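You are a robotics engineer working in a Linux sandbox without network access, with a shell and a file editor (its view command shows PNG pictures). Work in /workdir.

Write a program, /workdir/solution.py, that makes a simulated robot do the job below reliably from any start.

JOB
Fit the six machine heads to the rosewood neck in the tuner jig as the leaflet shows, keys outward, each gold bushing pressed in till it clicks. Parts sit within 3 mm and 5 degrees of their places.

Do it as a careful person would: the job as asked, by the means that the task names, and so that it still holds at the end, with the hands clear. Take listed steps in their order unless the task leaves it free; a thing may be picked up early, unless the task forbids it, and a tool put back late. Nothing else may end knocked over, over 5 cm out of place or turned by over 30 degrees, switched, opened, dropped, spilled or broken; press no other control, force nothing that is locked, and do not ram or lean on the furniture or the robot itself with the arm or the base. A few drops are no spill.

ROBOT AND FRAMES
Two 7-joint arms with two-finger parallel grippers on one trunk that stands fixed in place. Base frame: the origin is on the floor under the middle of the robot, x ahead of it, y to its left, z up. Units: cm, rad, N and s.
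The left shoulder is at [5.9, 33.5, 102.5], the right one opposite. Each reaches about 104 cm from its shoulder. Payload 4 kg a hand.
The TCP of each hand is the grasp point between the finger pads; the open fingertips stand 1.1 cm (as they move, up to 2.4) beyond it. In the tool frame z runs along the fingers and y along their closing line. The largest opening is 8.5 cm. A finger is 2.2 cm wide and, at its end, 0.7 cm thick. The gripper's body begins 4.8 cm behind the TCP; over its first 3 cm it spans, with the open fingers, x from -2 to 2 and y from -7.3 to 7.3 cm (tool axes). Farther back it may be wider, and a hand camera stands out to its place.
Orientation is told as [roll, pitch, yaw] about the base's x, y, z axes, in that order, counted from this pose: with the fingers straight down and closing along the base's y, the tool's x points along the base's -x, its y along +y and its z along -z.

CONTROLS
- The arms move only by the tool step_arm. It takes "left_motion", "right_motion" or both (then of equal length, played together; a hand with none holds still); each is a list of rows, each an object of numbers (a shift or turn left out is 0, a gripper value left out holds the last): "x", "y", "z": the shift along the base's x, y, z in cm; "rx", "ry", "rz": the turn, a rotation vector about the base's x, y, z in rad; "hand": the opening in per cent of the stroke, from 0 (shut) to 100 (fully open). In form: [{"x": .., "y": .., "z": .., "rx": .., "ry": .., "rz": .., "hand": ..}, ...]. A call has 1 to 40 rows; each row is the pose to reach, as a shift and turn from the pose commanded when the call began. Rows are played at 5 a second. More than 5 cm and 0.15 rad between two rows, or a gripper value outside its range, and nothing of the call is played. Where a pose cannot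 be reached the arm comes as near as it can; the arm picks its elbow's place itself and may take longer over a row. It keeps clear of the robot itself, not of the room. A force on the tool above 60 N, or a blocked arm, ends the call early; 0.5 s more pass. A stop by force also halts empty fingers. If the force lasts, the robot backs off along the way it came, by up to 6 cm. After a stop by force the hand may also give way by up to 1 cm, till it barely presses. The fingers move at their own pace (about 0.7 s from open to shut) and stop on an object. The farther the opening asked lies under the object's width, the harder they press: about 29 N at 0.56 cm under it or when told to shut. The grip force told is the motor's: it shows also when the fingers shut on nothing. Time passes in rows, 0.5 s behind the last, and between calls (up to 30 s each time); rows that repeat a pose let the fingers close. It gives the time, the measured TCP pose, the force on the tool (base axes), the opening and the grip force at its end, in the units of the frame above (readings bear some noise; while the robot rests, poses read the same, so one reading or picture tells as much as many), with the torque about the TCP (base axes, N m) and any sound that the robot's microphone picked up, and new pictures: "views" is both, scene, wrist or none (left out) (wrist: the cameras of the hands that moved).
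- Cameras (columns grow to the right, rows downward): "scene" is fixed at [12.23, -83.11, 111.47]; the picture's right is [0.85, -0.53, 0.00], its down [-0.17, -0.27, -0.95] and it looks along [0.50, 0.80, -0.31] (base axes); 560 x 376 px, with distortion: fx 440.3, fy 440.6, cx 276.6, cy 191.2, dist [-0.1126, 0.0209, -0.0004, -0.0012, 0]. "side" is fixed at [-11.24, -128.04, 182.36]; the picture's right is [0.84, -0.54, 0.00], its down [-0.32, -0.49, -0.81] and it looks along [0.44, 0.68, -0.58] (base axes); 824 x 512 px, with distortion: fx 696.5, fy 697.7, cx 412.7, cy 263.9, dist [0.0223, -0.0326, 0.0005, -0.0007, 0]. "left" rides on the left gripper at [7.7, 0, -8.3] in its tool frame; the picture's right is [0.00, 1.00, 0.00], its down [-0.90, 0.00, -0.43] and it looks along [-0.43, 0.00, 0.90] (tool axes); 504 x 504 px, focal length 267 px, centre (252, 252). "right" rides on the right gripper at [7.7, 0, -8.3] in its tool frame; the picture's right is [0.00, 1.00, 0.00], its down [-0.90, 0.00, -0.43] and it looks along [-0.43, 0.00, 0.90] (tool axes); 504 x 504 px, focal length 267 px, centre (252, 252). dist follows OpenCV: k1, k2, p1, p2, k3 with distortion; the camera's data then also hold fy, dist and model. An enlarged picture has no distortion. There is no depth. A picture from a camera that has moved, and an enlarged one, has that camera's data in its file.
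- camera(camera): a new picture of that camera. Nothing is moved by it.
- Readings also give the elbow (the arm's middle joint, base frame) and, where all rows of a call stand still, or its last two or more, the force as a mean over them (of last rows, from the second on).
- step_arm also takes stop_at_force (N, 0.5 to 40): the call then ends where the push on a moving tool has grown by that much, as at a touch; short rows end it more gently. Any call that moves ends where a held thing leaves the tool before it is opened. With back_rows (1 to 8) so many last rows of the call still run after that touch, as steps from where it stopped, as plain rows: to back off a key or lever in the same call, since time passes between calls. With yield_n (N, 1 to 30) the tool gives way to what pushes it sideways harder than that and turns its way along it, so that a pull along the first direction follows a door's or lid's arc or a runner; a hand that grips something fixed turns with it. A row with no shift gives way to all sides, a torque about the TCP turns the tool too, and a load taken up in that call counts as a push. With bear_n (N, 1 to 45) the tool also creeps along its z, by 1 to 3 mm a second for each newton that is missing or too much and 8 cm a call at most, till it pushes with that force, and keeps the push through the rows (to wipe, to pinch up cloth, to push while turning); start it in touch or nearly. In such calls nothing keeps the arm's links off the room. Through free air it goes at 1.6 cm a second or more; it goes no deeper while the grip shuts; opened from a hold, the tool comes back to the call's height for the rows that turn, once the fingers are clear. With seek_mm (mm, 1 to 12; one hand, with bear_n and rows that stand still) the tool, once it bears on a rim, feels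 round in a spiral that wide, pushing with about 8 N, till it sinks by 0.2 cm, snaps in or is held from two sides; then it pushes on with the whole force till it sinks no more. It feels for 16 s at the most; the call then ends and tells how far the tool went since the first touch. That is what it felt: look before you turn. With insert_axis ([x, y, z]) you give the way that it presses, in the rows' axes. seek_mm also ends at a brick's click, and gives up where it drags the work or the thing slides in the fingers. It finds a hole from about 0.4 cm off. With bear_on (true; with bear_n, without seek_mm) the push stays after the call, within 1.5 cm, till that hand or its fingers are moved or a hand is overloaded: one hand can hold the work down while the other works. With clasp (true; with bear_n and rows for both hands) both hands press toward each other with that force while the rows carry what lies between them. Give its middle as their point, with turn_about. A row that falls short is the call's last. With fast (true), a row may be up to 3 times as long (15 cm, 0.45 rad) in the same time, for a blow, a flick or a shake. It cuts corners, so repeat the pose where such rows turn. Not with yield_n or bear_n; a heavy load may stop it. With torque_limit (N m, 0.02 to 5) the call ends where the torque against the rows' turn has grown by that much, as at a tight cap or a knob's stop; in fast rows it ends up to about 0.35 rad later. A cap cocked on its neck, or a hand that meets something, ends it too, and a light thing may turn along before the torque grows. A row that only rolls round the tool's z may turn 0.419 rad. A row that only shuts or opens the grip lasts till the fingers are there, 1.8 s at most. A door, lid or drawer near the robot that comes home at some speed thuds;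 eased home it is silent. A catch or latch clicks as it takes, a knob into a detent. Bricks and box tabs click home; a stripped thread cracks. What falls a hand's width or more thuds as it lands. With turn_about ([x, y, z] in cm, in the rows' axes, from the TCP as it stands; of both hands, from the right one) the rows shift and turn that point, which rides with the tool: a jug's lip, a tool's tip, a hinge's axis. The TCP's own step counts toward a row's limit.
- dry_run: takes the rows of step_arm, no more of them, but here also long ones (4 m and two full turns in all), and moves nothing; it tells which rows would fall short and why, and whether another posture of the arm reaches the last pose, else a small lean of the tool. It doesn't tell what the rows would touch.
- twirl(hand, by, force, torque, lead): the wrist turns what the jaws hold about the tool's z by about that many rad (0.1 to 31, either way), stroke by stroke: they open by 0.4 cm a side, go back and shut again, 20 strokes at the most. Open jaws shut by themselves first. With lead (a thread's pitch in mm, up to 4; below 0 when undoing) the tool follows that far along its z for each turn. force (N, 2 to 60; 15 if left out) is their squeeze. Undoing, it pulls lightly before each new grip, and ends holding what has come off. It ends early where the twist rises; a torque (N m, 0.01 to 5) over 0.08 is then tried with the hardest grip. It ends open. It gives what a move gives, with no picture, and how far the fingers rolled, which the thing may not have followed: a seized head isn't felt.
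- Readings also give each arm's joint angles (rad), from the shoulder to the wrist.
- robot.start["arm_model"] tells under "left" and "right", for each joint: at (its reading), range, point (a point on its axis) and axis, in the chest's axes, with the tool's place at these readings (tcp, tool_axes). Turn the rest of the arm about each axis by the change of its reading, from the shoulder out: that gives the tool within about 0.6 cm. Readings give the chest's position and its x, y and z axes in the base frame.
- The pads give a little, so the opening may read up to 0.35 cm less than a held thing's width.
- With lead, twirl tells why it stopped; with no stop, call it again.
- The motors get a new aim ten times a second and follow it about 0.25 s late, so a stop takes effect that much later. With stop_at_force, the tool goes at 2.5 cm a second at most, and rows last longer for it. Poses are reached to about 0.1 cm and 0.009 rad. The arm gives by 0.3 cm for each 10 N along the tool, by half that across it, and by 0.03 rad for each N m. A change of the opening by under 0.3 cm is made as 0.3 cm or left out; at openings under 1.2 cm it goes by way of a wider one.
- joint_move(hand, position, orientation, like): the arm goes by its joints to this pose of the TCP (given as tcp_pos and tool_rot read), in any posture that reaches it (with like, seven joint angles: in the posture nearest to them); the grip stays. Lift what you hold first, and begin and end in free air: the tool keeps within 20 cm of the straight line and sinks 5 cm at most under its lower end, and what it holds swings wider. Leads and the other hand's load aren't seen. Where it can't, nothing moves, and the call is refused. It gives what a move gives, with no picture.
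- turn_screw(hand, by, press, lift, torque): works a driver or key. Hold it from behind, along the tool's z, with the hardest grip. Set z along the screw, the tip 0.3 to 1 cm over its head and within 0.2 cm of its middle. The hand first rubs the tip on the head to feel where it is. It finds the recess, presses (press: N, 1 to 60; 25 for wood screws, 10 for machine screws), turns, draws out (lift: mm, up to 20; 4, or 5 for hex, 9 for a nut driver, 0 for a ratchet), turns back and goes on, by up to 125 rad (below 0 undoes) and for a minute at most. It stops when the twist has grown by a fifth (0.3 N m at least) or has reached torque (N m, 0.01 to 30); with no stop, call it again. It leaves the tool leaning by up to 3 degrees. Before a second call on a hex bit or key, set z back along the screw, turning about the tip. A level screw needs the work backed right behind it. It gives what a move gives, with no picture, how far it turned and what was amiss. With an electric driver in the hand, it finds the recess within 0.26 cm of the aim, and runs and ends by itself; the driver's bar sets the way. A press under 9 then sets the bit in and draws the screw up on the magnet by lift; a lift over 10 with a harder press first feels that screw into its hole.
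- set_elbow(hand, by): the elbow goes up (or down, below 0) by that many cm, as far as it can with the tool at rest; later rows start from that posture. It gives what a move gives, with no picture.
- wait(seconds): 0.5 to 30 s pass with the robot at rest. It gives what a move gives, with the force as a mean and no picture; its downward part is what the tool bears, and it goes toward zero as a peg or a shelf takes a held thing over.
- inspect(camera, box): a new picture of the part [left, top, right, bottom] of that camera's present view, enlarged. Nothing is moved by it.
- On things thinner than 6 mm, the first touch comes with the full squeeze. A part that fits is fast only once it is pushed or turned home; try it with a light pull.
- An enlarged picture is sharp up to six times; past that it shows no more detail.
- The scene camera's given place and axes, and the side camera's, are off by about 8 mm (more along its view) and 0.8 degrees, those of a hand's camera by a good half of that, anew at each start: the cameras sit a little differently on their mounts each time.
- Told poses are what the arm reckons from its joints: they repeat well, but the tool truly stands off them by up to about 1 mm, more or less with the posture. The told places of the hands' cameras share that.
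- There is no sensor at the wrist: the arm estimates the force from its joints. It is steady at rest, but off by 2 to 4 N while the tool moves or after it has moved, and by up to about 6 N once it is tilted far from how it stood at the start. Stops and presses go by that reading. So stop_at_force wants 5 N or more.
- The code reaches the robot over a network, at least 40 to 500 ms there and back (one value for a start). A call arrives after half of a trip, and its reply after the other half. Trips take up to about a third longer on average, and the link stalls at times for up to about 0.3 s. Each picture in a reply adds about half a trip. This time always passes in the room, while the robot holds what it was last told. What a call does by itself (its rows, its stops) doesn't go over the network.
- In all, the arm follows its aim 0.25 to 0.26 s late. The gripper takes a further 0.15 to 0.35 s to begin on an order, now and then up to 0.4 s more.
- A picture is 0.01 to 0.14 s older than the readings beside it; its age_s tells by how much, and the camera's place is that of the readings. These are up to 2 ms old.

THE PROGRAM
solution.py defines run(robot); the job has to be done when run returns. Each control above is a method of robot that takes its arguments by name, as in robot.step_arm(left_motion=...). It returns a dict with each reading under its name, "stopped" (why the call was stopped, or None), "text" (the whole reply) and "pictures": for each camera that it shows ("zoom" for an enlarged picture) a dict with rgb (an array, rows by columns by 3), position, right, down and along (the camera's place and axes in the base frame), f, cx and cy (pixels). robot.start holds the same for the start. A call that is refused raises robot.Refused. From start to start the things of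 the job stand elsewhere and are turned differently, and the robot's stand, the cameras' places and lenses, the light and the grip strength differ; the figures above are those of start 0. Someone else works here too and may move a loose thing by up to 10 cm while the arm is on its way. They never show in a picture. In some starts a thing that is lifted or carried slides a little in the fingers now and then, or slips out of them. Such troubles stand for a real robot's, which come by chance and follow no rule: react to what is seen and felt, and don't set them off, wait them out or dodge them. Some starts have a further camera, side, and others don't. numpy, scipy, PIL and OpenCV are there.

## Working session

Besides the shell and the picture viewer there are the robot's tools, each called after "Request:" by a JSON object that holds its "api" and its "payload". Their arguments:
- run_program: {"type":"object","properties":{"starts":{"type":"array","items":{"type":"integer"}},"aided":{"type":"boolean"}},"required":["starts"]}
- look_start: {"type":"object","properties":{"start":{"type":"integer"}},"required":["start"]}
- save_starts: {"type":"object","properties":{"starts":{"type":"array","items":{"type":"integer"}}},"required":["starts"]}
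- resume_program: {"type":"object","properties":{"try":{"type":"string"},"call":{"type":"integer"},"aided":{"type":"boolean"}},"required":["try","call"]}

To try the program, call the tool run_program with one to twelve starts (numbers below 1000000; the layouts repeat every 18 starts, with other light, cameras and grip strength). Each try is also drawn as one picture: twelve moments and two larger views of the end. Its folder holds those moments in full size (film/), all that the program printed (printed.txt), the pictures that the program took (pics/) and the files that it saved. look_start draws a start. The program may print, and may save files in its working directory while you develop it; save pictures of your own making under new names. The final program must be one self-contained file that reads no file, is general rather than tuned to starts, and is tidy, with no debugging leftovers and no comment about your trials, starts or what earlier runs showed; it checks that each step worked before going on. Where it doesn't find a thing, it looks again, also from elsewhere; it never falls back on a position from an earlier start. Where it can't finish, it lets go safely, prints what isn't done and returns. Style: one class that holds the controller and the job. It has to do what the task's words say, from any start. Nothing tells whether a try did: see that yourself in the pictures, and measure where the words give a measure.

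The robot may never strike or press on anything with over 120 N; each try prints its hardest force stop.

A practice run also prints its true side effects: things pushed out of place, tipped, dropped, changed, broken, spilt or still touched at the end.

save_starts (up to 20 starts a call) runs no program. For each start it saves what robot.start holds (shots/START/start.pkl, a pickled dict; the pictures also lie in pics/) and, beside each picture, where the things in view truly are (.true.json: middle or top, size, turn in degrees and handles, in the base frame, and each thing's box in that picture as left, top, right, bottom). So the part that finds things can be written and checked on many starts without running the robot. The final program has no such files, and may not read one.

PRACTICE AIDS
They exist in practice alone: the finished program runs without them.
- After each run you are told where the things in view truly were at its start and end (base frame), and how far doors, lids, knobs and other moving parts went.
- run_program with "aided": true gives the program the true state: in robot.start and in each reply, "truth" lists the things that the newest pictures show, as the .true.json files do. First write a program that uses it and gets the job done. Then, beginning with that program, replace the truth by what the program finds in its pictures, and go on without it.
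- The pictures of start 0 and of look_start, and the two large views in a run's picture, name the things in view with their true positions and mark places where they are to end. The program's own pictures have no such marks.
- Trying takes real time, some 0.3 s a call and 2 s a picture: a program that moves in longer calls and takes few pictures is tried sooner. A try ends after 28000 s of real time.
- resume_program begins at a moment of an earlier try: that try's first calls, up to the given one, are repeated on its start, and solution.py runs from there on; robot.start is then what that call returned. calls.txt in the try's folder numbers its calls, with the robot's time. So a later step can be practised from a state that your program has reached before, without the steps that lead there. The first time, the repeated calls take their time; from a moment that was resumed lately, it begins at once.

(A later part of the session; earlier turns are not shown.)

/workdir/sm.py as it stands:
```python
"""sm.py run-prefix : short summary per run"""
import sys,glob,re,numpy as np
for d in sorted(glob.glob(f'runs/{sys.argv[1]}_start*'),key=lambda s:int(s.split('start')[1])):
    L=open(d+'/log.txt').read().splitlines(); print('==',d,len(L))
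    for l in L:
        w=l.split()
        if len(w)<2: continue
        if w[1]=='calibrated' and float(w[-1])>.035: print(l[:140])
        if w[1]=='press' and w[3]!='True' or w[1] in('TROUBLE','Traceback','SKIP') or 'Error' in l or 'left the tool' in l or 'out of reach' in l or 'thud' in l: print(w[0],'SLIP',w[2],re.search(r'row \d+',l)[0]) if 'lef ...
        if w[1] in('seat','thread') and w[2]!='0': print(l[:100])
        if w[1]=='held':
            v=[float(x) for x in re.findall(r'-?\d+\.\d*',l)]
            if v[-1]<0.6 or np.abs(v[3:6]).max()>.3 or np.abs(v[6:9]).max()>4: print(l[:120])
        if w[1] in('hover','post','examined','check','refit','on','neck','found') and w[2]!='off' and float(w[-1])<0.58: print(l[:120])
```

Request:
{"api": "run_program", "payload": {"starts": [0,2,5,8,11,12], "aided": true}}

```text
start 0: the program ran to its end; ended at 649 s after 373 calls; force stops 0; side effects: none; picture: runs/015_start0/film.png
truly, at the start (base frame, cm): tuner jig middle [73.0, -21.5, 76.0], turned -90.0 degrees; rosewood neck middle [57.3, -22.6, 75.3], turned -86.0 degrees; machine head middle [57.5, 26.6, 76.9], turned -86.0 degrees; machine head middle [53.4, 21.4, 76.9], turned 107.0 degrees; machine head middle [79.7, 15.5, 76.9], turned -38.0 degrees; machine head middle [58.4, 16.3, 76.9], turned 66.0 degrees; machine head middle [70.3, 21.8, 76.9], turned -75.0 degrees; machine head middle [70.3, 11.6, 76.9], turned -146.0 degrees; gold bushing middle [70.6, 16.9, 75.6], turned -67.0 degrees; gold bushing middle [60.7, 7.5, 74.7], turned -134.0 degrees; gold bushing middle [75.1, 11.2, 75.6], turned -66.0 degrees; gold bushing middle [81.0, 26.5, 75.6], turned 180.0 degrees; gold bushing middle [81.0, 20.5, 75.6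], turned 180.0 degrees; gold bushing middle [71.2, 28.3, 75.6], turned -130.0 degrees; tuner board middle [68.5, 20.5, 74.9], turned -90.0 degrees; grey t-shirt middle [66.5, 45.6, 78.1], its own corners (two of the hem, then the upper outer ends) [[52.9, 50.0, 74.2], [66.5, 47.4, 74.1], [57.9, 37.9, 74.3], [59.5, 53.5, 74.1]], the middle of its top edge [80.4, 44.7, 74.9], 13% lying open
truly, at the end (base frame, cm): tuner jig middle [73.0, -21.5, 76.0], turned -90.0 degrees; rosewood neck middle [72.9, -22.3, 78.0], turned -90.0 degrees; machine head middle [77.0, -3.2, 77.4], turned -91.0 degrees; machine head middle [69.0, 0.8, 77.4], turned 90.0 degrees; machine head middle [69.0, -7.2, 77.4], turned 90.0 degrees; machine head middle [76.9, -7.2, 77.4], turned -91.0 degrees; machine head middle [77.0, 0.8, 77.4], turned -90.0 degrees; machine head middle [69.0, -3.2, 77.4], turned 90.0 degrees; gold bushing middle [75.5, 0.8, 78.2], turned -95.0 degrees; gold bushing middle [70.5, 0.8, 78.2], turned -159.0 degrees; gold bushing middle [70.5, -7.2, 78.2], turned -76.0 degrees; gold bushing middle [75.5, -3.2, 78.2], turned 168.0 degrees; gold bushing middle [75.5, -7.2, 78.2], turned 165.0 degrees; gold bushing middle [70.5, -3.2, 78.2], turned -158.0 degrees; grey t-shirt middle [66.5, 45.6, 78.1], its own corners (two of the hem, then the upper outer ends) [[52.9, 50.0, 74.2], [66.5, 47.4, 74.1], [57.9, 37.9, 74.3], [59.5, 53.5, 74.1]], the middle of its top edge [80.4, 44.7, 74.9], 13% lying open; tuner board middle [68.4, 20.5, 74.9], turned -90.0 degrees
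Done: six machine heads are fitted and six bushings pressed in.

start 2: the program ran to its end; ended at 681 s after 425 calls; force stops 0; side effects: none; picture: runs/015_start2/film.png
truly, at the start (base frame, cm): tuner jig middle [73.0, -16.5, 76.0], turned -90.0 degrees; rosewood neck middle [57.3, -15.8, 75.3], turned -91.0 degrees; machine head middle [57.5, 31.6, 76.9], turned -86.0 degrees; machine head middle [57.5, 25.6, 76.9], turned -86.0 degrees; machine head middle [55.6, 19.8, 76.9], turned -121.0 degrees; machine head middle [68.8, 30.6, 76.9], turned 73.0 degrees; machine head middle [68.8, 24.8, 76.9], turned 133.0 degrees; machine head middle [69.3, 19.5, 76.9], turned 87.0 degrees; gold bushing middle [76.0, 31.5, 75.6], turned 180.0 degrees; gold bushing middle [62.5, 26.3, 75.6], turned -124.0 degrees; gold bushing middle [58.9, 14.4, 74.7], turned 81.0 degrees; gold bushing middle [82.8, 29.4, 75.6], turned 97.0 degrees; gold bushing middle [81.0, 25.5, 75.6], turned 180.0 degrees; gold bushing middle [81.0, 19.5, 75.6], turned 180.0 degrees; tuner board middle [68.5, 25.5, 74.9], turned -90.0 degrees; grey t-shirt middle [66.5, 50.6, 78.1], its own corners (two of the hem, then the upper outer ends) [[52.9, 55.0, 74.2], [66.5, 52.4, 74.1], [57.9, 42.9, 74.3], [59.5, 58.4, 74.1]], the middle of its top edge [80.5, 49.7, 74.9], 13% lying open
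truly, at the end (base frame, cm): tuner jig middle [73.0, -16.5, 76.0], turned -90.0 degrees; rosewood neck middle [73.0, -17.4, 78.0], turned -90.0 degrees; machine head middle [69.1, 5.7, 77.4], turned 89.0 degrees; machine head middle [77.0, 5.7, 77.4], turned -90.0 degrees; machine head middle [77.0, -2.3, 77.4], turned -90.0 degrees; machine head middle [77.0, 1.7, 77.4], turned -90.0 degrees; machine head middle [69.1, -2.3, 77.4], turned 89.0 degrees; machine head middle [69.1, 1.7, 77.4], turned 90.0 degrees; gold bushing middle [75.5, -2.3, 78.2], turned 150.0 degrees; gold bushing middle [70.5, -2.3, 78.2], turned -139.0 degrees; gold bushing middle [70.5, 5.7, 78.2], turned 118.0 degrees; gold bushing middle [70.5, 1.7, 78.2], turned 76.0 degrees; gold bushing middle [75.5, 1.7, 78.2], turned 172.0 degrees; gold bushing middle [75.5, 5.7, 78.2], turned -175.0 degrees; tuner board middle [68.4, 25.5, 74.9], turned -90.0 degrees; grey t-shirt middle [66.5, 50.6, 78.1], its own corners (two of the hem, then the upper outer ends) [[52.9, 55.0, 74.2], [66.5, 52.4, 74.1], [57.9, 42.9, 74.3], [59.5, 58.4, 74.1]], the middle of its top edge [80.5, 49.7, 74.9], 13% lying open
Looking afresh: the left hand was stopped on its way
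Looking afresh: the left hand was stopped on its way
Done: six machine heads are fitted and six bushings pressed in.

start 5: the program ran to its end; ended at 622 s after 354 calls; force stops 0; side effects: none; picture: runs/015_start5/film.png
truly, at the start (base frame, cm): tuner jig middle [73.0, -26.5, 76.0], turned -90.0 degrees; rosewood neck middle [54.9, -28.2, 75.3], turned -92.0 degrees; machine head middle [57.2, 22.0, 76.9], turned -86.0 degrees; machine head middle [52.2, 17.6, 76.9], turned 94.0 degrees; machine head middle [57.2, 9.9, 76.9], turned -90.0 degrees; machine head middle [65.7, 21.8, 76.9], turned -93.0 degrees; machine head middle [66.9, 16.7, 76.9], turned 171.0 degrees; machine head middle [65.2, 10.8, 76.9], turned 88.0 degrees; gold bushing middle [71.3, 15.6, 75.6], turned -147.0 degrees; gold bushing middle [57.3, 4.3, 74.7], turned -103.0 degrees; gold bushing middle [73.8, 9.9, 75.6], turned 24.0 degrees; gold bushing middle [80.7, 21.9, 75.6], turned 180.0 degrees; gold bushing middle [82.6, 14.0, 75.6], turned 83.0 degrees; gold bushing middle [80.4, 19.0, 75.6], turned -8.0 degrees; grey t-shirt middle [66.5, 40.6, 78.1], its own corners (two of the hem, then the upper outer ends) [[52.9, 45.0, 74.2], [66.5, 42.4, 74.1], [57.9, 32.9, 74.3], [59.5, 48.4, 74.1]], the middle of its top edge [80.4, 39.7, 74.9], 13% lying open; tuner board middle [68.2, 15.9, 74.9], turned -90.0 degrees
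truly, at the end (base frame, cm): tuner jig middle [73.0, -26.5, 76.0], turned -90.0 degrees; rosewood neck middle [73.0, -27.4, 78.0], turned -90.0 degrees; machine head middle [69.0, -4.3, 77.4], turned 90.0 degrees; machine head middle [69.0, -8.2, 77.4], turned 90.0 degrees; machine head middle [76.9, -8.2, 77.4], turned -91.0 degrees; machine head middle [76.9, -4.2, 77.4], turned -90.0 degrees; machine head middle [76.9, -12.2, 77.4], turned -91.0 degrees; machine head middle [69.0, -12.3, 77.4], turned 90.0 degrees; gold bushing middle [75.4, -4.2, 78.2], turned 176.0 degrees; gold bushing middle [70.4, -4.2, 78.2], turned -49.0 degrees; gold bushing middle [70.4, -12.2, 78.2], turned -6.0 degrees; gold bushing middle [75.4, -12.2, 78.2], turned 115.0 degrees; gold bushing middle [70.4, -8.2, 78.2], turned 65.0 degrees; gold bushing middle [75.4, -8.2, 78.2], turned -10.0 degrees; grey t-shirt middle [66.5, 40.6, 78.1], its own corners (two of the hem, then the upper outer ends) [[52.9, 45.0, 74.2], [66.5, 42.4, 74.1], [57.9, 32.9, 74.3], [59.5, 48.4, 74.1]], the middle of its top edge [80.4, 39.7, 74.9], 13% lying open; tuner board middle [68.2, 15.9, 74.9], turned -90.0 degrees
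Done: six machine heads are fitted and six bushings pressed in.

start 8: the program ran to its end; ended at 926 s after 562 calls; force stops 0; side effects: none; picture: runs/015_start8/film.png
truly, at the start (base frame, cm): tuner jig middle [73.0, -16.5, 76.0], turned -90.0 degrees; rosewood neck middle [55.5, -17.2, 75.3], turned -93.0 degrees; machine head middle [57.5, 31.6, 76.9], turned -86.0 degrees; machine head middle [52.8, 23.4, 76.9], turned 99.0 degrees; machine head middle [57.5, 19.5, 76.9], turned -90.0 degrees; machine head middle [66.0, 31.4, 76.9], turned -93.0 degrees; machine head middle [66.0, 25.3, 76.9], turned -96.0 degrees; machine head middle [68.0, 18.1, 76.9], turned -42.0 degrees; gold bushing middle [74.9, 16.1, 75.6], turned 159.0 degrees; gold bushing middle [73.3, 27.4, 75.6], turned -17.0 degrees; gold bushing middle [58.2, 27.9, 75.6], turned 164.0 degrees; gold bushing middle [81.0, 31.5, 75.6], turned -180.0 degrees; gold bushing middle [74.7, 33.3, 75.6], turned -168.0 degrees; gold bushing middle [81.5, 21.7, 75.6], turned 174.0 degrees; tuner board middle [68.5, 25.5, 74.9], turned -90.0 degrees; grey t-shirt middle [66.5, 50.6, 78.1], its own corners (two of the hem, then the upper outer ends) [[52.9, 55.0, 74.2], [66.5, 52.4, 74.1], [57.9, 42.9, 74.3], [59.5, 58.5, 74.1]], the middle of its top edge [80.4, 49.7, 74.9], 13% lying open
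truly, at the end (base frame, cm): tuner jig middle [73.0, -16.5, 76.0], turned -90.0 degrees; rosewood neck middle [55.5, -17.2, 75.3], turned -93.0 degrees; machine head middle [69.0, 5.9, 77.4], turned 90.0 degrees; machine head middle [69.0, 1.8, 77.4], turned 88.0 degrees; machine head middle [77.0, -2.2, 77.4], turned -90.0 degrees; machine head middle [77.0, 1.8, 77.4], turned -90.0 degrees; machine head middle [77.0, 5.8, 77.4], turned -90.0 degrees; machine head middle [63.8, 1.0, 75.6], turned -1.0 degrees; gold bushing middle [74.9, 16.1, 75.6], turned 159.0 degrees; gold bushing middle [73.3, 27.4, 75.6], turned -17.0 degrees; gold bushing middle [58.2, 27.9, 75.6], turned 164.0 degrees; gold bushing middle [81.0, 31.5, 75.6], turned 180.0 degrees; gold bushing middle [74.7, 33.3, 75.6], turned -168.0 degrees; gold bushing middle [81.5, 21.7, 75.6], turned 174.0 degrees; tuner board middle [68.5, 25.5, 74.9], turned -90.0 degrees; grey t-shirt middle [66.5, 50.6, 78.1], its own corners (two of the hem, then the upper outer ends) [[52.9, 55.0, 74.2], [66.5, 52.4, 74.1], [57.9, 42.9, 74.3], [59.5, 58.5, 74.1]], the middle of its top edge [80.4, 49.7, 74.9], 13% lying open
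Looking afresh: the left hand was stopped on its way
Passing over a part: there is no way to grip a machine head
Looking afresh: there is no way to grip a machine head
Passing over a part: there is no way to grip a machine head
Looking afresh: no machine head was found that can be gripped
Passing over a part: there is no way to grip a machine head
Looking afresh: no machine head was found that can be gripped
Passing over a part: there is no way to grip a machine head
Looking afresh: no machine head was found that can be gripped
Passing over a part: there is no way to grip a machine head
Looking afresh: no machine head was found that can be gripped
Passing over a part: there is no way to grip a machine head
Looking afresh: no machine head was found that can be gripped
Passing over a part: there is no way to grip a machine head
Looking afresh: no machine head was found that can be gripped
Passing over a part: there is no way to grip a machine head
Looking afresh: no machine head was found that can be gripped
Passing over a part: there is no way to grip a machine head
Looking afresh: no machine head was found that can be gripped
Passing over a part: there is no way to grip a machine head
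Looking afresh: no machine head was found that can be gripped
Passing over a part: there is no way to grip a machine head
Looking afresh: no machine head was found that can be gripped
Passing over a part: there is no way to grip a machine head
Looking afresh: no machine head was found that can be gripped
Passing over a part: there is no way to grip a machine head
Looking afresh: no machine head was found that can be gripped
Passing over a part: there is no way to grip a machine head
Looking afresh: no machine head was found that can be gripped
Not done: 1 machine heads are not in their pockets, the neck is not laid, 6 bushings are not pressed in.

start 11: the program ran to its end; ended at 679 s after 425 calls; force stops 0; side effects: none; picture: runs/015_start11/film.png
truly, at the start (base frame, cm): tuner jig middle [73.0, -11.5, 76.0], turned -90.0 degrees; rosewood neck middle [56.0, -15.7, 75.3], turned -89.0 degrees; machine head middle [57.5, 36.6, 76.9], turned -86.0 degrees; machine head middle [57.5, 30.6, 76.9], turned -86.0 degrees; machine head middle [57.5, 24.5, 76.9], turned -90.0 degrees; machine head middle [66.0, 36.4, 76.9], turned -93.0 degrees; machine head middle [69.7, 27.9, 76.9], turned 106.0 degrees; machine head middle [67.7, 21.0, 76.9], turned -115.0 degrees; gold bushing middle [62.6, 31.8, 75.6], turned -59.0 degrees; gold bushing middle [75.1, 28.3, 75.6], turned -30.0 degrees; gold bushing middle [58.0, 18.8, 74.7], turned 77.0 degrees; gold bushing middle [81.0, 36.5, 75.6], turned 180.0 degrees; gold bushing middle [76.8, 39.2, 75.6], turned -72.0 degrees; gold bushing middle [81.0, 24.5, 75.6], turned 180.0 degrees; grey t-shirt middle [66.5, 55.6, 78.1], its own corners (two of the hem, then the upper outer ends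) [[52.9, 60.0, 74.2], [66.5, 57.4, 74.1], [57.9, 47.9, 74.3], [59.5, 63.4, 74.1]], the middle of its top edge [80.5, 54.7, 74.9], 13% lying open; tuner board middle [68.5, 30.5, 74.9], turned -90.0 degrees
truly, at the end (base frame, cm): tuner jig middle [73.0, -11.5, 76.0], turned -90.0 degrees; rosewood neck middle [72.9, -12.4, 78.0], turned -90.0 degrees; machine head middle [76.9, 2.8, 77.4], turned -91.0 degrees; machine head middle [76.9, 6.8, 77.4], turned -91.0 degrees; machine head middle [69.0, 10.8, 77.4], turned 88.0 degrees; machine head middle [76.9, 10.8, 77.4], turned -90.0 degrees; machine head middle [69.0, 2.8, 77.4], turned 89.0 degrees; machine head middle [69.0, 6.8, 77.4], turned 89.0 degrees; gold bushing middle [75.4, 10.8, 78.2], turned -67.0 degrees; gold bushing middle [75.4, 6.8, 78.2], turned 5.0 degrees; gold bushing middle [70.4, 10.8, 78.2], turned 142.0 degrees; gold bushing middle [70.4, 2.8, 78.2], turned 156.0 degrees; gold bushing middle [70.4, 6.8, 78.2], turned -107.0 degrees; gold bushing middle [75.4, 2.8, 78.2], turned -175.0 degrees; tuner board middle [68.5, 30.5, 74.9], turned -90.0 degrees; grey t-shirt middle [66.5, 55.6, 78.1], its own corners (two of the hem, then the upper outer ends) [[52.9, 60.0, 74.2], [66.5, 57.4, 74.1], [57.9, 47.9, 74.3], [59.5, 63.4, 74.1]], the middle of its top edge [80.5, 54.7, 74.9], 13% lying open
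Looking afresh: a machine head does not go into its pocket
Done: six machine heads are fitted and six bushings pressed in.

start 12: the program ran to its end; ended at 689 s after 388 calls; force stops 0; side effects: none; picture: runs/015_start12/film.png
truly, at the start (base frame, cm): tuner jig middle [73.0, -16.5, 76.0], turned -90.0 degrees; rosewood neck middle [56.5, -16.9, 75.3], turned -89.0 degrees; machine head middle [57.5, 31.6, 76.9], turned -86.0 degrees; machine head middle [56.3, 23.8, 76.9], turned -131.0 degrees; machine head middle [53.3, 16.7, 76.9], turned 142.0 degrees; machine head middle [68.9, 31.9, 76.9], turned -114.0 degrees; machine head middle [65.3, 25.7, 76.9], turned 145.0 degrees; machine head middle [71.5, 19.8, 76.9], turned 31.0 degrees; gold bushing middle [60.1, 13.8, 74.7], turned 132.0 degrees; gold bushing middle [66.8, 18.3, 75.6], turned 80.0 degrees; gold bushing middle [71.7, 25.2, 75.6], turned 11.0 degrees; gold bushing middle [81.0, 31.5, 75.6], turned 180.0 degrees; gold bushing middle [81.0, 25.5, 75.6], turned 180.0 degrees; gold bushing middle [79.9, 21.5, 75.6], turned 94.0 degrees; tuner board middle [68.5, 25.5, 74.9], turned -90.0 degrees; grey t-shirt middle [66.5, 50.6, 78.1], its own corners (two of the hem, then the upper outer ends) [[52.9, 55.0, 74.2], [66.5, 52.4, 74.1], [57.9, 42.9, 74.3], [59.5, 58.4, 74.1]], the middle of its top edge [80.5, 49.7, 74.9], 13% lying open
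truly, at the end (base frame, cm): tuner jig middle [73.0, -16.5, 76.0], turned -90.0 degrees; rosewood neck middle [72.9, -17.4, 78.0], turned -90.0 degrees; machine head middle [69.0, 5.8, 77.4], turned 88.0 degrees; machine head middle [76.9, -2.3, 77.4], turned -90.0 degrees; machine head middle [69.0, -2.2, 77.4], turned 89.0 degrees; machine head middle [69.0, 1.8, 77.4], turned 90.0 degrees; machine head middle [76.9, 5.7, 77.4], turned -92.0 degrees; machine head middle [76.9, 1.7, 77.4], turned -91.0 degrees; gold bushing middle [70.4, 5.8, 78.2], turned 178.0 degrees; gold bushing middle [70.4, 1.8, 78.2], turned 74.0 degrees; gold bushing middle [70.4, -2.2, 78.2], turned -4.0 degrees; gold bushing middle [75.4, 1.8, 78.2], turned 165.0 degrees; gold bushing middle [75.4, -2.2, 78.2], turned 173.0 degrees; gold bushing middle [75.4, 5.8, 78.2], turned 140.0 degrees; tuner board middle [68.5, 25.5, 74.9], turned -90.0 degrees; grey t-shirt middle [66.5, 50.6, 78.1], its own corners (two of the hem, then the upper outer ends) [[52.9, 55.0, 74.2], [66.5, 52.4, 74.1], [57.9, 42.9, 74.3], [59.5, 58.4, 74.1]], the middle of its top edge [80.5, 49.7, 74.9], 13% lying open
Looking afresh: a bushing is not where it was
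Done: six machine heads are fitted and six bushings pressed in.
```

```bash
cd /workdir; ls; wc -l src/*.py; python3 sm.py 015
```

```text
__pycache__
build.py
collect.py
data.py
dev.py
devsol.py
lg.sh
mont.py
pics
rec.py
rp.py
runs
sh2.py
shots
show.py
sl.py
sm.py
solution.py
src
src_v1
src_v2
start0
t1.py
t10.py
t2.py
t3.py
t4.py
t5.py
t6.py
t7.py
t8.py
t9.py
vis.py
  314 src/a_geometry.py
  332 src/b_vision.py
  189 src/c_planning.py
  709 src/d_job.py
   32 src/z_dev.py
 1576 total
== runs/015_start0 489
[238] hover [ 0.02 -0.01  0.  ] 0.51
== runs/015_start2 546
[108] SLIP left row 7
[108] TROUBLE the left hand was stopped on its way 
[117] check 0 [-0.06 -0.08 -0.54] [-4.73 -1.9   0.86] 0.32
[117] check 3 [-0.05 -0.09 -0.62] [-4.41 -0.02  0.3 ] 0.33
[117] check 5 [-0.07 -0.07 -0.38] [-4.74 10.1  -0.99] 0.30
[143] SLIP left row 7
[143] TROUBLE the left hand was stopped on its way 
[152] check 0 [ 0.02 -0.12 -0.57] [-10.93   4.55  -0.52] 0.34
[152] check 3 [ 0.05 -0.01 -0.52] [-5.97 -0.52  0.67] 0.32
[152] check 5 [-0.08 -0.13 -0.47] [-5.18  9.47 -0.34] 0.31
[411] on post [-0.07 -0.03  0.13] 0.56
== runs/015_start5 465
[90] held [-0.43 -0.02  1.43] [ 0.03 -0.01 -0.01] [-0.02 -0.29  0.68] 0.54
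[93] held [-0.43 -0.04  1.43] [ 0.01  0.01 -0.  ] [ 0.05 -0.04  0.04] 0.58
[132] held [-0.51  0.02  1.43] [-0.02  0.04  0.  ] [-0.17 -0.44  6.74] 0.92
== runs/015_start8 654
[128] SLIP left row 20
[128] TROUBLE the left hand was stopped on its way 
[137] check 3 [ 0.05 -0.04 -0.45] [-4.65 -0.43  0.64] 0.32
[137] check 4 [ 0.05  0.08 -0.4 ] [ 7.22  0.39 -0.78] 0.33
[157] SKIP there is no way to grip a machine head 
[182] SKIP there is no way to grip a machine head 
[182] TROUBLE there is no way to grip a machine head 
[191] check 3 [ 0.03 -0.01 -0.54] [-4.87 -0.69  0.82] 0.28
[211] SKIP there is no way to grip a machine head 
[211] TROUBLE no machine head was found that can be gripped 
[220] check 3 [ 0.02 -0.06 -0.52] [-3.81 -1.55 -0.04] 0.30
[240] SKIP there is no way to grip a machine head 
[240] TROUBLE no machine head was found that can be gripped 
[249] check 3 [ 0.03 -0.05 -0.46] [-4.3   0.21 -0.79] 0.30
[269] SKIP there is no way to grip a machine head 
[269] TROUBLE no machine head was found that can be gripped 
[278] check 3 [ 0.08 -0.03 -0.39] [-4.24 -0.07  0.26] 0.32
[298] SKIP there is no way to grip a machine head 
[298] TROUBLE no machine head was found that can be gripped 
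[307] check 3 [ 0.02 -0.06 -0.54] [-4.02 -2.06  0.46] 0.30
[327] SKIP there is no way to grip a machine head 
[327] TROUBLE no machine head was found that can be gripped 
[336] check 3 [ 0.01 -0.06 -0.56] [-3.94 -1.99  0.3 ] 0.31
[356] SKIP there is no way to grip a machine head 
[356] TROUBLE no machine head was found that can be gripped 
[365] check 3 [-0.04 -0.06 -0.51] [-3.78 -1.56  0.1 ] 0.32
[385] SKIP there is no way to grip a machine head 
[385] TROUBLE no machine head was found that can be gripped 
[394] check 3 [-0.05 -0.08 -0.62] [-3.82 -1.83  0.04] 0.32
[414] SKIP there is no way to grip a machine head 
[414] TROUBLE no machine head was found that can be gripped 
[423] check 3 [ 0.02 -0.05 -0.52] [-3.65 -2.11  0.51] 0.31
[443] SKIP there is no way to grip a machine head 
[443] TROUBLE no machine head was found that can be gripped 
[452] check 3 [ 0.05 -0.06 -0.53] [-3.77 -2.01  0.6 ] 0.30
[472] SKIP there is no way to grip a machine head 
[472] TROUBLE no machine head was found that can be gripped 
[481] check 3 [ 0.04 -0.07 -0.53] [-3.71 -2.19  0.54] 0.31
[501] SKIP there is no way to grip a machine head 
[501] TROUBLE no machine head was found that can be gripped 
[510] check 3 [-0.09 -0.07 -0.52] [-3.9  -0.19 -0.65] 0.32
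[530] SKIP there is no way to grip a machine head 
[530] TROUBLE no machine head was found that can be gripped 
[539] check 3 [ 0.07 -0.06 -0.42] [-5.82 -0.49  0.11] 0.30
[559] SKIP there is no way to grip a machine head 
[559] TROUBLE no machine head was found that can be gripped 
== runs/015_start11 557
[156] seat 1 [ 0.11 -0.03  0.39]
[160] seat 2 [ 0.11 -0.04  0.4 ]
[164] seat 3 [ 0.   -0.03  0.36]
[168] seat 4 [0.04 0.   0.37]
[172] seat 5 [0.05 0.03 0.35]
[176] seat 6 [0.09 0.   0.32]
[180] seat 7 [ 0.06 -0.03  0.33]
[180] TROUBLE a machine head does not go into its pocket 
[191] check 3 [-0.02 -0.07 -0.65] [-5.18 -1.11 -0.03] 0.32
== runs/015_start12 498
[224] hover [ 0.02 -0.02  0.  ] 0.49
[329] examined bushing [49.13 39.86 76.47] 180.00 -88.29 0.23
[329] SKIP a bushing is not where it was 
[329] TROUBLE a bushing is not where it was 
[338] check 5 [ 0.01 -0.03 -0.1 ] 0.33
```

```bash
cd /workdir; cat src/a_geometry.py
```

```text
"""Fit six machine heads to a guitar neck in a tuner jig.

The order is the leaflet's: the heads into the jig's pockets with their keys outward, the neck
down over their posts, then a bushing onto each post, pressed till it clicks.

The left hand does the small parts and all the looking, the right hand carries the neck. Every
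pose is measured by fitting a model of the thing to the left hand's pictures.
Units are cm, rad and N; a pose is a 4 x 4 matrix in the base frame.
"""
import itertools
import re

import cv2
import numpy as np
from scipy.optimize import least_squares
from scipy.spatial.transform import Rotation

LEFT, RIGHT = "left", "right"
UP = np.array([0.0, 0.0, 1.0])
DEG = np.pi / 180


# ---------------------------------------------------------------- geometry

def frame(at=(0, 0, 0), turn=(0, 0, 0)):
    """The pose with this position and rotation vector."""
    pose = np.eye(4)
    pose[:3, :3] = cv2.Rodrigues(np.array(turn, float))[0]
    pose[:3, 3] = at
    return pose


def flat(at, yaw):
    return frame(at, (0, 0, yaw))


def raised(pose, height):
    return frame((0, 0, height)) @ pose


def turned(pose, turn, about):
    """The pose, turned by a rotation vector about a point."""
    return frame(about, turn) @ frame(-np.asarray(about)) @ pose


def place(pose, points):
    return np.asarray(points, float) @ pose[:3, :3].T + pose[:3, 3]


def unit(vectors):
    return vectors / (np.linalg.norm(vectors, axis=-1, keepdims=True) + 1e-12)


def turn_between(start, end):
    return Rotation.from_matrix(end[:3, :3] @ start[:3, :3].T).as_rotvec()


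def distance(first, second):
    return np.linalg.norm(first[:3, 3] - second[:3, 3])


def tilt_of(pose):
    return np.arccos(np.clip(pose[2, 2], -1, 1))


def swing_of(axis):
    """The level rotation vector that takes the vertical to this axis."""
    return unit(np.cross(UP, axis)) * np.arccos(np.clip(axis[2], -1, 1))


def levelled(pose):
    return turned(pose, -swing_of(pose[:3, 2]), pose[:3, 3])


def yaw_of(pose):
    level = levelled(pose)
    return np.arctan2(level[1, 0], level[0, 0])


inverse = np.linalg.inv


# ---------------------------------------------------------------- models of the things
# A model has edges (rows of centre, tangent, outward direction and rounding radius) and solids
# (rows of centre, half size and the radius of the upright corners). A small part also has a middle
# and is held by a round stretch of its z axis: its width and span, and the level of the part that
# the fingers must stay above (its shoulder).

def ring(centre, half, corner=0.0, rounding=0.0, step=0.25):
    """The edge of a level rounded rectangle or circle."""
    rows = []
    inner = np.array(half, float) - corner
    for quarter in range(4):
        angle = quarter * np.pi / 2
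        out = np.round([np.cos(angle), np.sin(angle)])
        along = np.array([-out[1], out[0]])
        length = np.abs(along) @ inner
        count = int(round(2 * length / step))
        spots = [(out * inner + along * length * ((2 * i + 1) / count - 1), out)
                 for i in range(count)]
        count = max(int(round(corner * np.pi / 2 / step)), 3) if corner else 0
        for bend in angle + (np.arange(count) + 0.5) / max(count, 1) * np.pi / 2:
            spots.append(((out + along) * inner, np.array([np.cos(bend), np.sin(bend)])))
        for spot, normal in spots:
            rows.append([*(centre[:2] + spot + (corner - rounding) * normal), centre[2],
                         -normal[1], normal[0], 0, *normal, 0, rounding])
    return np.array(rows)


def circle(centre, radius, step=0.2):
    return ring(centre, (radius, radius), radius, step=step)


def rod(start, end, radius, step=0.25):
    """Both outlines of a round rod."""
    start, end = np.array(start, float), np.array(end, float)
    spots = np.linspace(start, end, int(np.linalg.norm(end - start) / step) + 2)
    return np.array([[*spot, *(side * unit(end - start)), 0, 0, 0, radius]
                     for spot in spots for side in (1, -1)])


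def model(edges, solids, **more):
    return {"edges": np.vstack(edges), "solids": np.array(solids, float), **more}


def depth_in(solids, points):
    """How far the points lie outside the nearest solid; below 0 inside it."""
    over = np.abs(points[..., None, :] - solids[:, :3]) - solids[:, 3:6]
    across = over[..., :2] + solids[:, 6:]
    aside = (np.linalg.norm(np.maximum(across, 0), axis=-1)
             + np.minimum(across.max(-1), 0) - solids[:, 6])
    return np.maximum(aside, over[..., 2]).min(-1, initial=np.inf)


def corners_of(solid):
    """The vertices of a solid."""
    angles = (np.arange(16) + 0.5) * np.pi / 8
    normals = np.c_[np.cos(angles), np.sin(angles)]
    outline = np.sign(normals) * (solid[3:5] - solid[6]) + normals * solid[6]
    return solid[:3] + np.array([[*spot, side * solid[5]] for spot in outline for side in (1, -1)])


# A machine head: the origin is under its post, z runs up the post and x out along the key.
BODY_HEIGHT, POST_TOP = 1.3, 4.1
KEY = np.array([3.35, 0, 0.9])
HEAD = model(
    [ring((0, 0, 1.24), (1.06, 0.97), 0.39, 0.06), ring(KEY, (0.75, 0.95), 0.65, 0.3, 0.2),
     rod((1.7, 0, KEY[2]), (2.5, 0, KEY[2]), 0.18), rod((0, 0, 1.9), (0, 0, 3.6), 0.3),
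     circle((0, 0, 3.99), 0.3, 0.12), ring((0, 0, 0.06), (1.08, 0.98), 0.4, 0.06, 0.6)],
    [[0, 0, 0.65, 1.1, 1.0, 0.65, 0.4], [*KEY, 0.75, 0.95, 0.3, 0.65],
     [1.9, 0, KEY[2], 0.8, 0.19, 0.19, 0], [0, 0, 2.7, 0.3, 0.3, 1.4, 0.3]],
    name="machine head", middle=(1.4, 0, 1.3), width=0.6, span=(1.9, 3.9), shoulder=1.7)
POST = model([circle((0, 0, 4.1), 0.21), circle((0, 0, 4.0), 0.3, 0.1),
              rod((0, 0, 3.0), (0, 0, 3.6), 0.3)], [[0, 0, 2.7, 0.3, 0.3, 1.3, 0.3]])

# A bushing: the origin is at its narrow end, z runs toward its knurled collar.
SLEEVE, BUSHING_TOP = 0.6, 1.4
BUSHING = model(
    [circle((0, 0, 1.4), 0.33, 0.06), circle((0, 0, 1.4), 0.68, 0.15),
     circle((0, 0, 1.28), 0.81, 0.4), circle((0, 0, 0.66), 0.81, 0.4),
     circle((0, 0, SLEEVE), 0.71, 0.15), circle((0, 0, SLEEVE), 0.48, 0.15),
     circle((0, 0, 0), 0.34, 0.06),
     rod((0, 0, 0.72), (0, 0, 1.22), 0.81, 0.12), rod((0, 0, 0.15), (0, 0, 0.5), 0.47, 0.12)],
    [[0, 0, 1.0, 0.68, 0.68, 0.4, 0.68], [0, 0, 0.95, 0.8, 0.8, 0.29, 0.8],
     [0, 0, 0.3, 0.44, 0.44, 0.3, 0.44]],
    name="bushing", middle=(0, 0, 0.9), width=1.55, span=(0.65, 1.35), shoulder=-np.inf)

# The jig: the origin is amid the pockets at their floors' height, y points away from the heel.
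SEATS = [np.array([2.5 * row, 4.0 * column, 0]) for row in (1, -1) for column in (-1, 0, 1)]
HEAD_PLACES = [flat(seat, 0 if seat[0] > 0 else np.pi) for seat in SEATS]
POCKET_DEPTH, JIG_BASE = 0.4, 1.4
JIG = model(
    [ring(seat + POCKET_DEPTH * UP, (1.2, 1.1), step=0.4) for seat in SEATS]
    + [ring((0, 0, POCKET_DEPTH), (4.3, 7.0), step=0.4)],
    [[0, -18.3, -0.7, 8.0, 28.75, 0.7, 0], [0, 0, 0.2, 4.3, 7.0, 0.2, 0],
     [0, -42.8, 1.25, 4.4, 2.6, 1.25, 0]])

# The neck: the origin is amid the holes on the headstock's back, the axes are the jig's.
HEADSTOCK, NECK_BALANCE, NECK_WIDTH = 1.4, -19.2, 4.7
NECK = model([circle(seat + HEADSTOCK * UP, 0.5) for seat in SEATS],
             [[0, 0.2, 0.7, 4.2, 7.8, 0.7, 1.0], [0, -27.0, 1.3, 2.8, 19.2, 1.3, 0]])
HEADSTOCK_OUTLINE = [(2.2, -8.8), (4.0, -5.3), (4.1, 5.9), (1.2, 6.4), (-3.2, 7.9), (-4.1, 7.3),
                     (-4.0, -5.3), (-2.2, -8.8)]

# What still shows of the six heads when the neck lies on them, in the jig's frame.
KEYS_AND_TIPS = model(
    [ring(place(pose, KEY), (0.75, 0.95), 0.65, 0.3, 0.2) for pose in HEAD_PLACES]
    + [circle(seat + 3.99 * UP, 0.3) for seat in SEATS],
    NECK["solids"] + (0, 0, BODY_HEIGHT, 0, 0, 0, 0))

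# The board that the parts come on: the origin is in the middle of its top, the pegs toward x.
BOARD_HEIGHT = 0.9
PEGS = [np.array([x, y, 0.45]) for x in (7.5, 12.5) for y in (-6, 0, 6)]
BOARD = model([ring((0, 0, 0), (15.1, 9.1), step=1.0)],
              [[0, 0, -0.45, 15.5, 9.5, 0.45, 0]] + [[*peg, 0.28, 0.28, 0.45, 0.28] for peg in PEGS])

# Beyond the board lie things that are not looked at, and the hand had better not lean over them.
CLUTTER = {"solids": np.array([[0, 26, 4, 25, 11, 5, 0]])}


# ---------------------------------------------------------------- the gripper

STROKE = 8.5
FINGERS_DOWN = np.diag([-1.0, 1.0, -1.0, 1.0])
CAMERA_AT = np.array([7.7, 0, -8.3])
CAMERA_PITCH = 25.5 * DEG
SHOULDER = {LEFT: np.array([5.9, 33.5, 102.5]), RIGHT: np.array([5.9, -33.5, 102.5])}
UPPER_ARM, FOREARM, WRIST = 42.0, 31.4, 30.9


def tip_reach(opening):
    """How far the fingertips stand beyond the TCP: they swing on parallel links."""
    return np.sqrt(5.7 ** 2 - (opening / 2 - 0.5) ** 2) - 3.25


def gripper_solids(opening):
    """The fingers, their links and the palm, then the bulk behind them, in the tool's frame."""
    tip, gap = tip_reach(opening), opening / 2
    spans = []
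    for half, near, far, back, front in (
            (1.1, gap, gap + 0.75, tip - 1.0, tip), (1.1, gap, gap + 1.35, tip - 3.8, tip - 0.9),
            (1.4, gap, gap + 3.2, tip - 6.0, tip - 3.8), (2.0, 0, 6.5 + gap / 5, -8.4, tip - 6.0)):
        spans += [(-half, half, near, far, back, front), (-half, half, -far, -near, back, front)]
    spans += [(-3.8, 3.8, -3.8, 3.8, -16, -10), (-5.5, -3.3, -2, 2, -12.1, -8.4),
              (6.3, 9.8, -1.5, 1.5, -11.6, -8.3), (3, 7.7, -4.8, 4.8, -16.5, -14)]
    spans = np.array(spans).reshape(-1, 3, 2)
    return np.c_[spans.mean(2), (spans[..., 1] - spans[..., 0]) / 2, np.zeros(len(spans))]


def tool_pose(at, heading, lean):
    """Fingers down, the camera toward the heading; a lean above 0 brings it over the fingertips."""
    return flat(at, heading + np.pi) @ frame(turn=(0, lean, 0)) @ FINGERS_DOWN


def with_point_at(tool, point, target):
    """The tool's pose, shifted so that this point of its own frame lies at the target."""
    return frame(target - place(tool, point)) @ tool


def with_corner_at(tool, opening, target):
    """The tool's pose, shifted so that the fingertips' low corners straddle the target."""
    side = 1.1 if tool[2, 0] < 0 else -1.1
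    return with_point_at(tool, (side, 0, tip_reach(opening)), target)


def looking(eye, point, heading):
    """The tool's pose that puts its camera at eye and aims it at the point."""
    tool = with_point_at(tool_pose((0, 0, 0), heading, CAMERA_PITCH), CAMERA_AT, eye)
    return turned(tool, swing_of(unit(eye - point)), eye)


def bearing(hand, points):
    """The direction in which the points lie from the shoulder."""
    offsets = points - SHOULDER[hand]
    return np.arctan2(offsets[..., 1], offsets[..., 0])


def wrists_of(tools):
    return tools[..., :3, 3] - WRIST * tools[..., :3, 2]


def bend_of(hand, tools):
    """How far the tool points down from the forearm; where that passes 0, the wrist flips over."""
    arm = wrists_of(tools) - SHOULDER[hand]
    reach = np.linalg.norm(arm, axis=-1)
    fold = (FOREARM ** 2 + reach ** 2 - UPPER_ARM ** 2) / (2 * FOREARM * reach)
    forearm = np.arccos(np.clip(fold, -1, 1)) - np.arcsin(arm[..., 2] / reach)
    outward = np.sum(unit(arm * (1, 1, 0)) * tools[..., :3, 2], axis=-1)
    return np.arctan2(-tools[..., 2, 2], outward) - forearm


def twist_of(hand, tools):
    """How far the camera is turned from the arm's own direction; the wrist allows half a turn."""
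    side, along = tools[..., :3, 0], tools[..., :3, 2]
    level = side + side[..., 2:] / (1.001 - along[..., 2:]) * along
    twist = np.arctan2(level[..., 1], level[..., 0]) - bearing(hand, wrists_of(tools))
    return (twist + np.pi) % (2 * np.pi) - np.pi


def attitude(hand, tool):
    """The tool's swing from the vertical, and its heading within the turn that the wrist has."""
    heading = bearing(hand, wrists_of(tool)) + twist_of(hand, tool)
    return np.r_[swing_of(-tool[:3, 2])[:2], heading]


def path_between(hand, start, end, step, turn_step=0.13):
    """Evenly spaced poses from start to end, turning the way that the wrist allows."""
    first, last = attitude(hand, start), attitude(hand, end)
    count = int(max(distance(start, end) / step, np.linalg.norm(last - first) / turn_step)) + 1
    path = []
    for share in np.arange(1, count) / count:
        now = first + share * (last - first)
        at = start[:3, 3] + share * (end[:3, 3] - start[:3, 3])
        path.append(frame(at, (*now[:2], 0)) @ tool_pose((0, 0, 0), now[2], 0))
    return path + [end]


def path_through(hand, poses, step, turn_step=0.13):
    return [pose for start, end in zip(poses, poses[1:])
            for pose in path_between(hand, start, end, step, turn_step)]


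def rows_along(start, path, opening=None):
    """The path as shifts and turns from the start; the turns run on smoothly past half a turn."""
    rows, last = [], np.zeros(3)
    for pose in path:
        turn = turn_between(start, pose)
        last = min(turn, turn - 2 * np.pi * unit(turn), key=lambda each: np.linalg.norm(each - last))
        values = np.r_[pose[:3, 3] - start[:3, 3], last]
        rows.append(dict(zip(("x", "y", "z", "rx", "ry", "rz"), map(float, values))))
        if opening is not None:
            rows[-1]["hand"] = float(np.clip(100 * opening / STROKE, 0, 100))
    return rows
```

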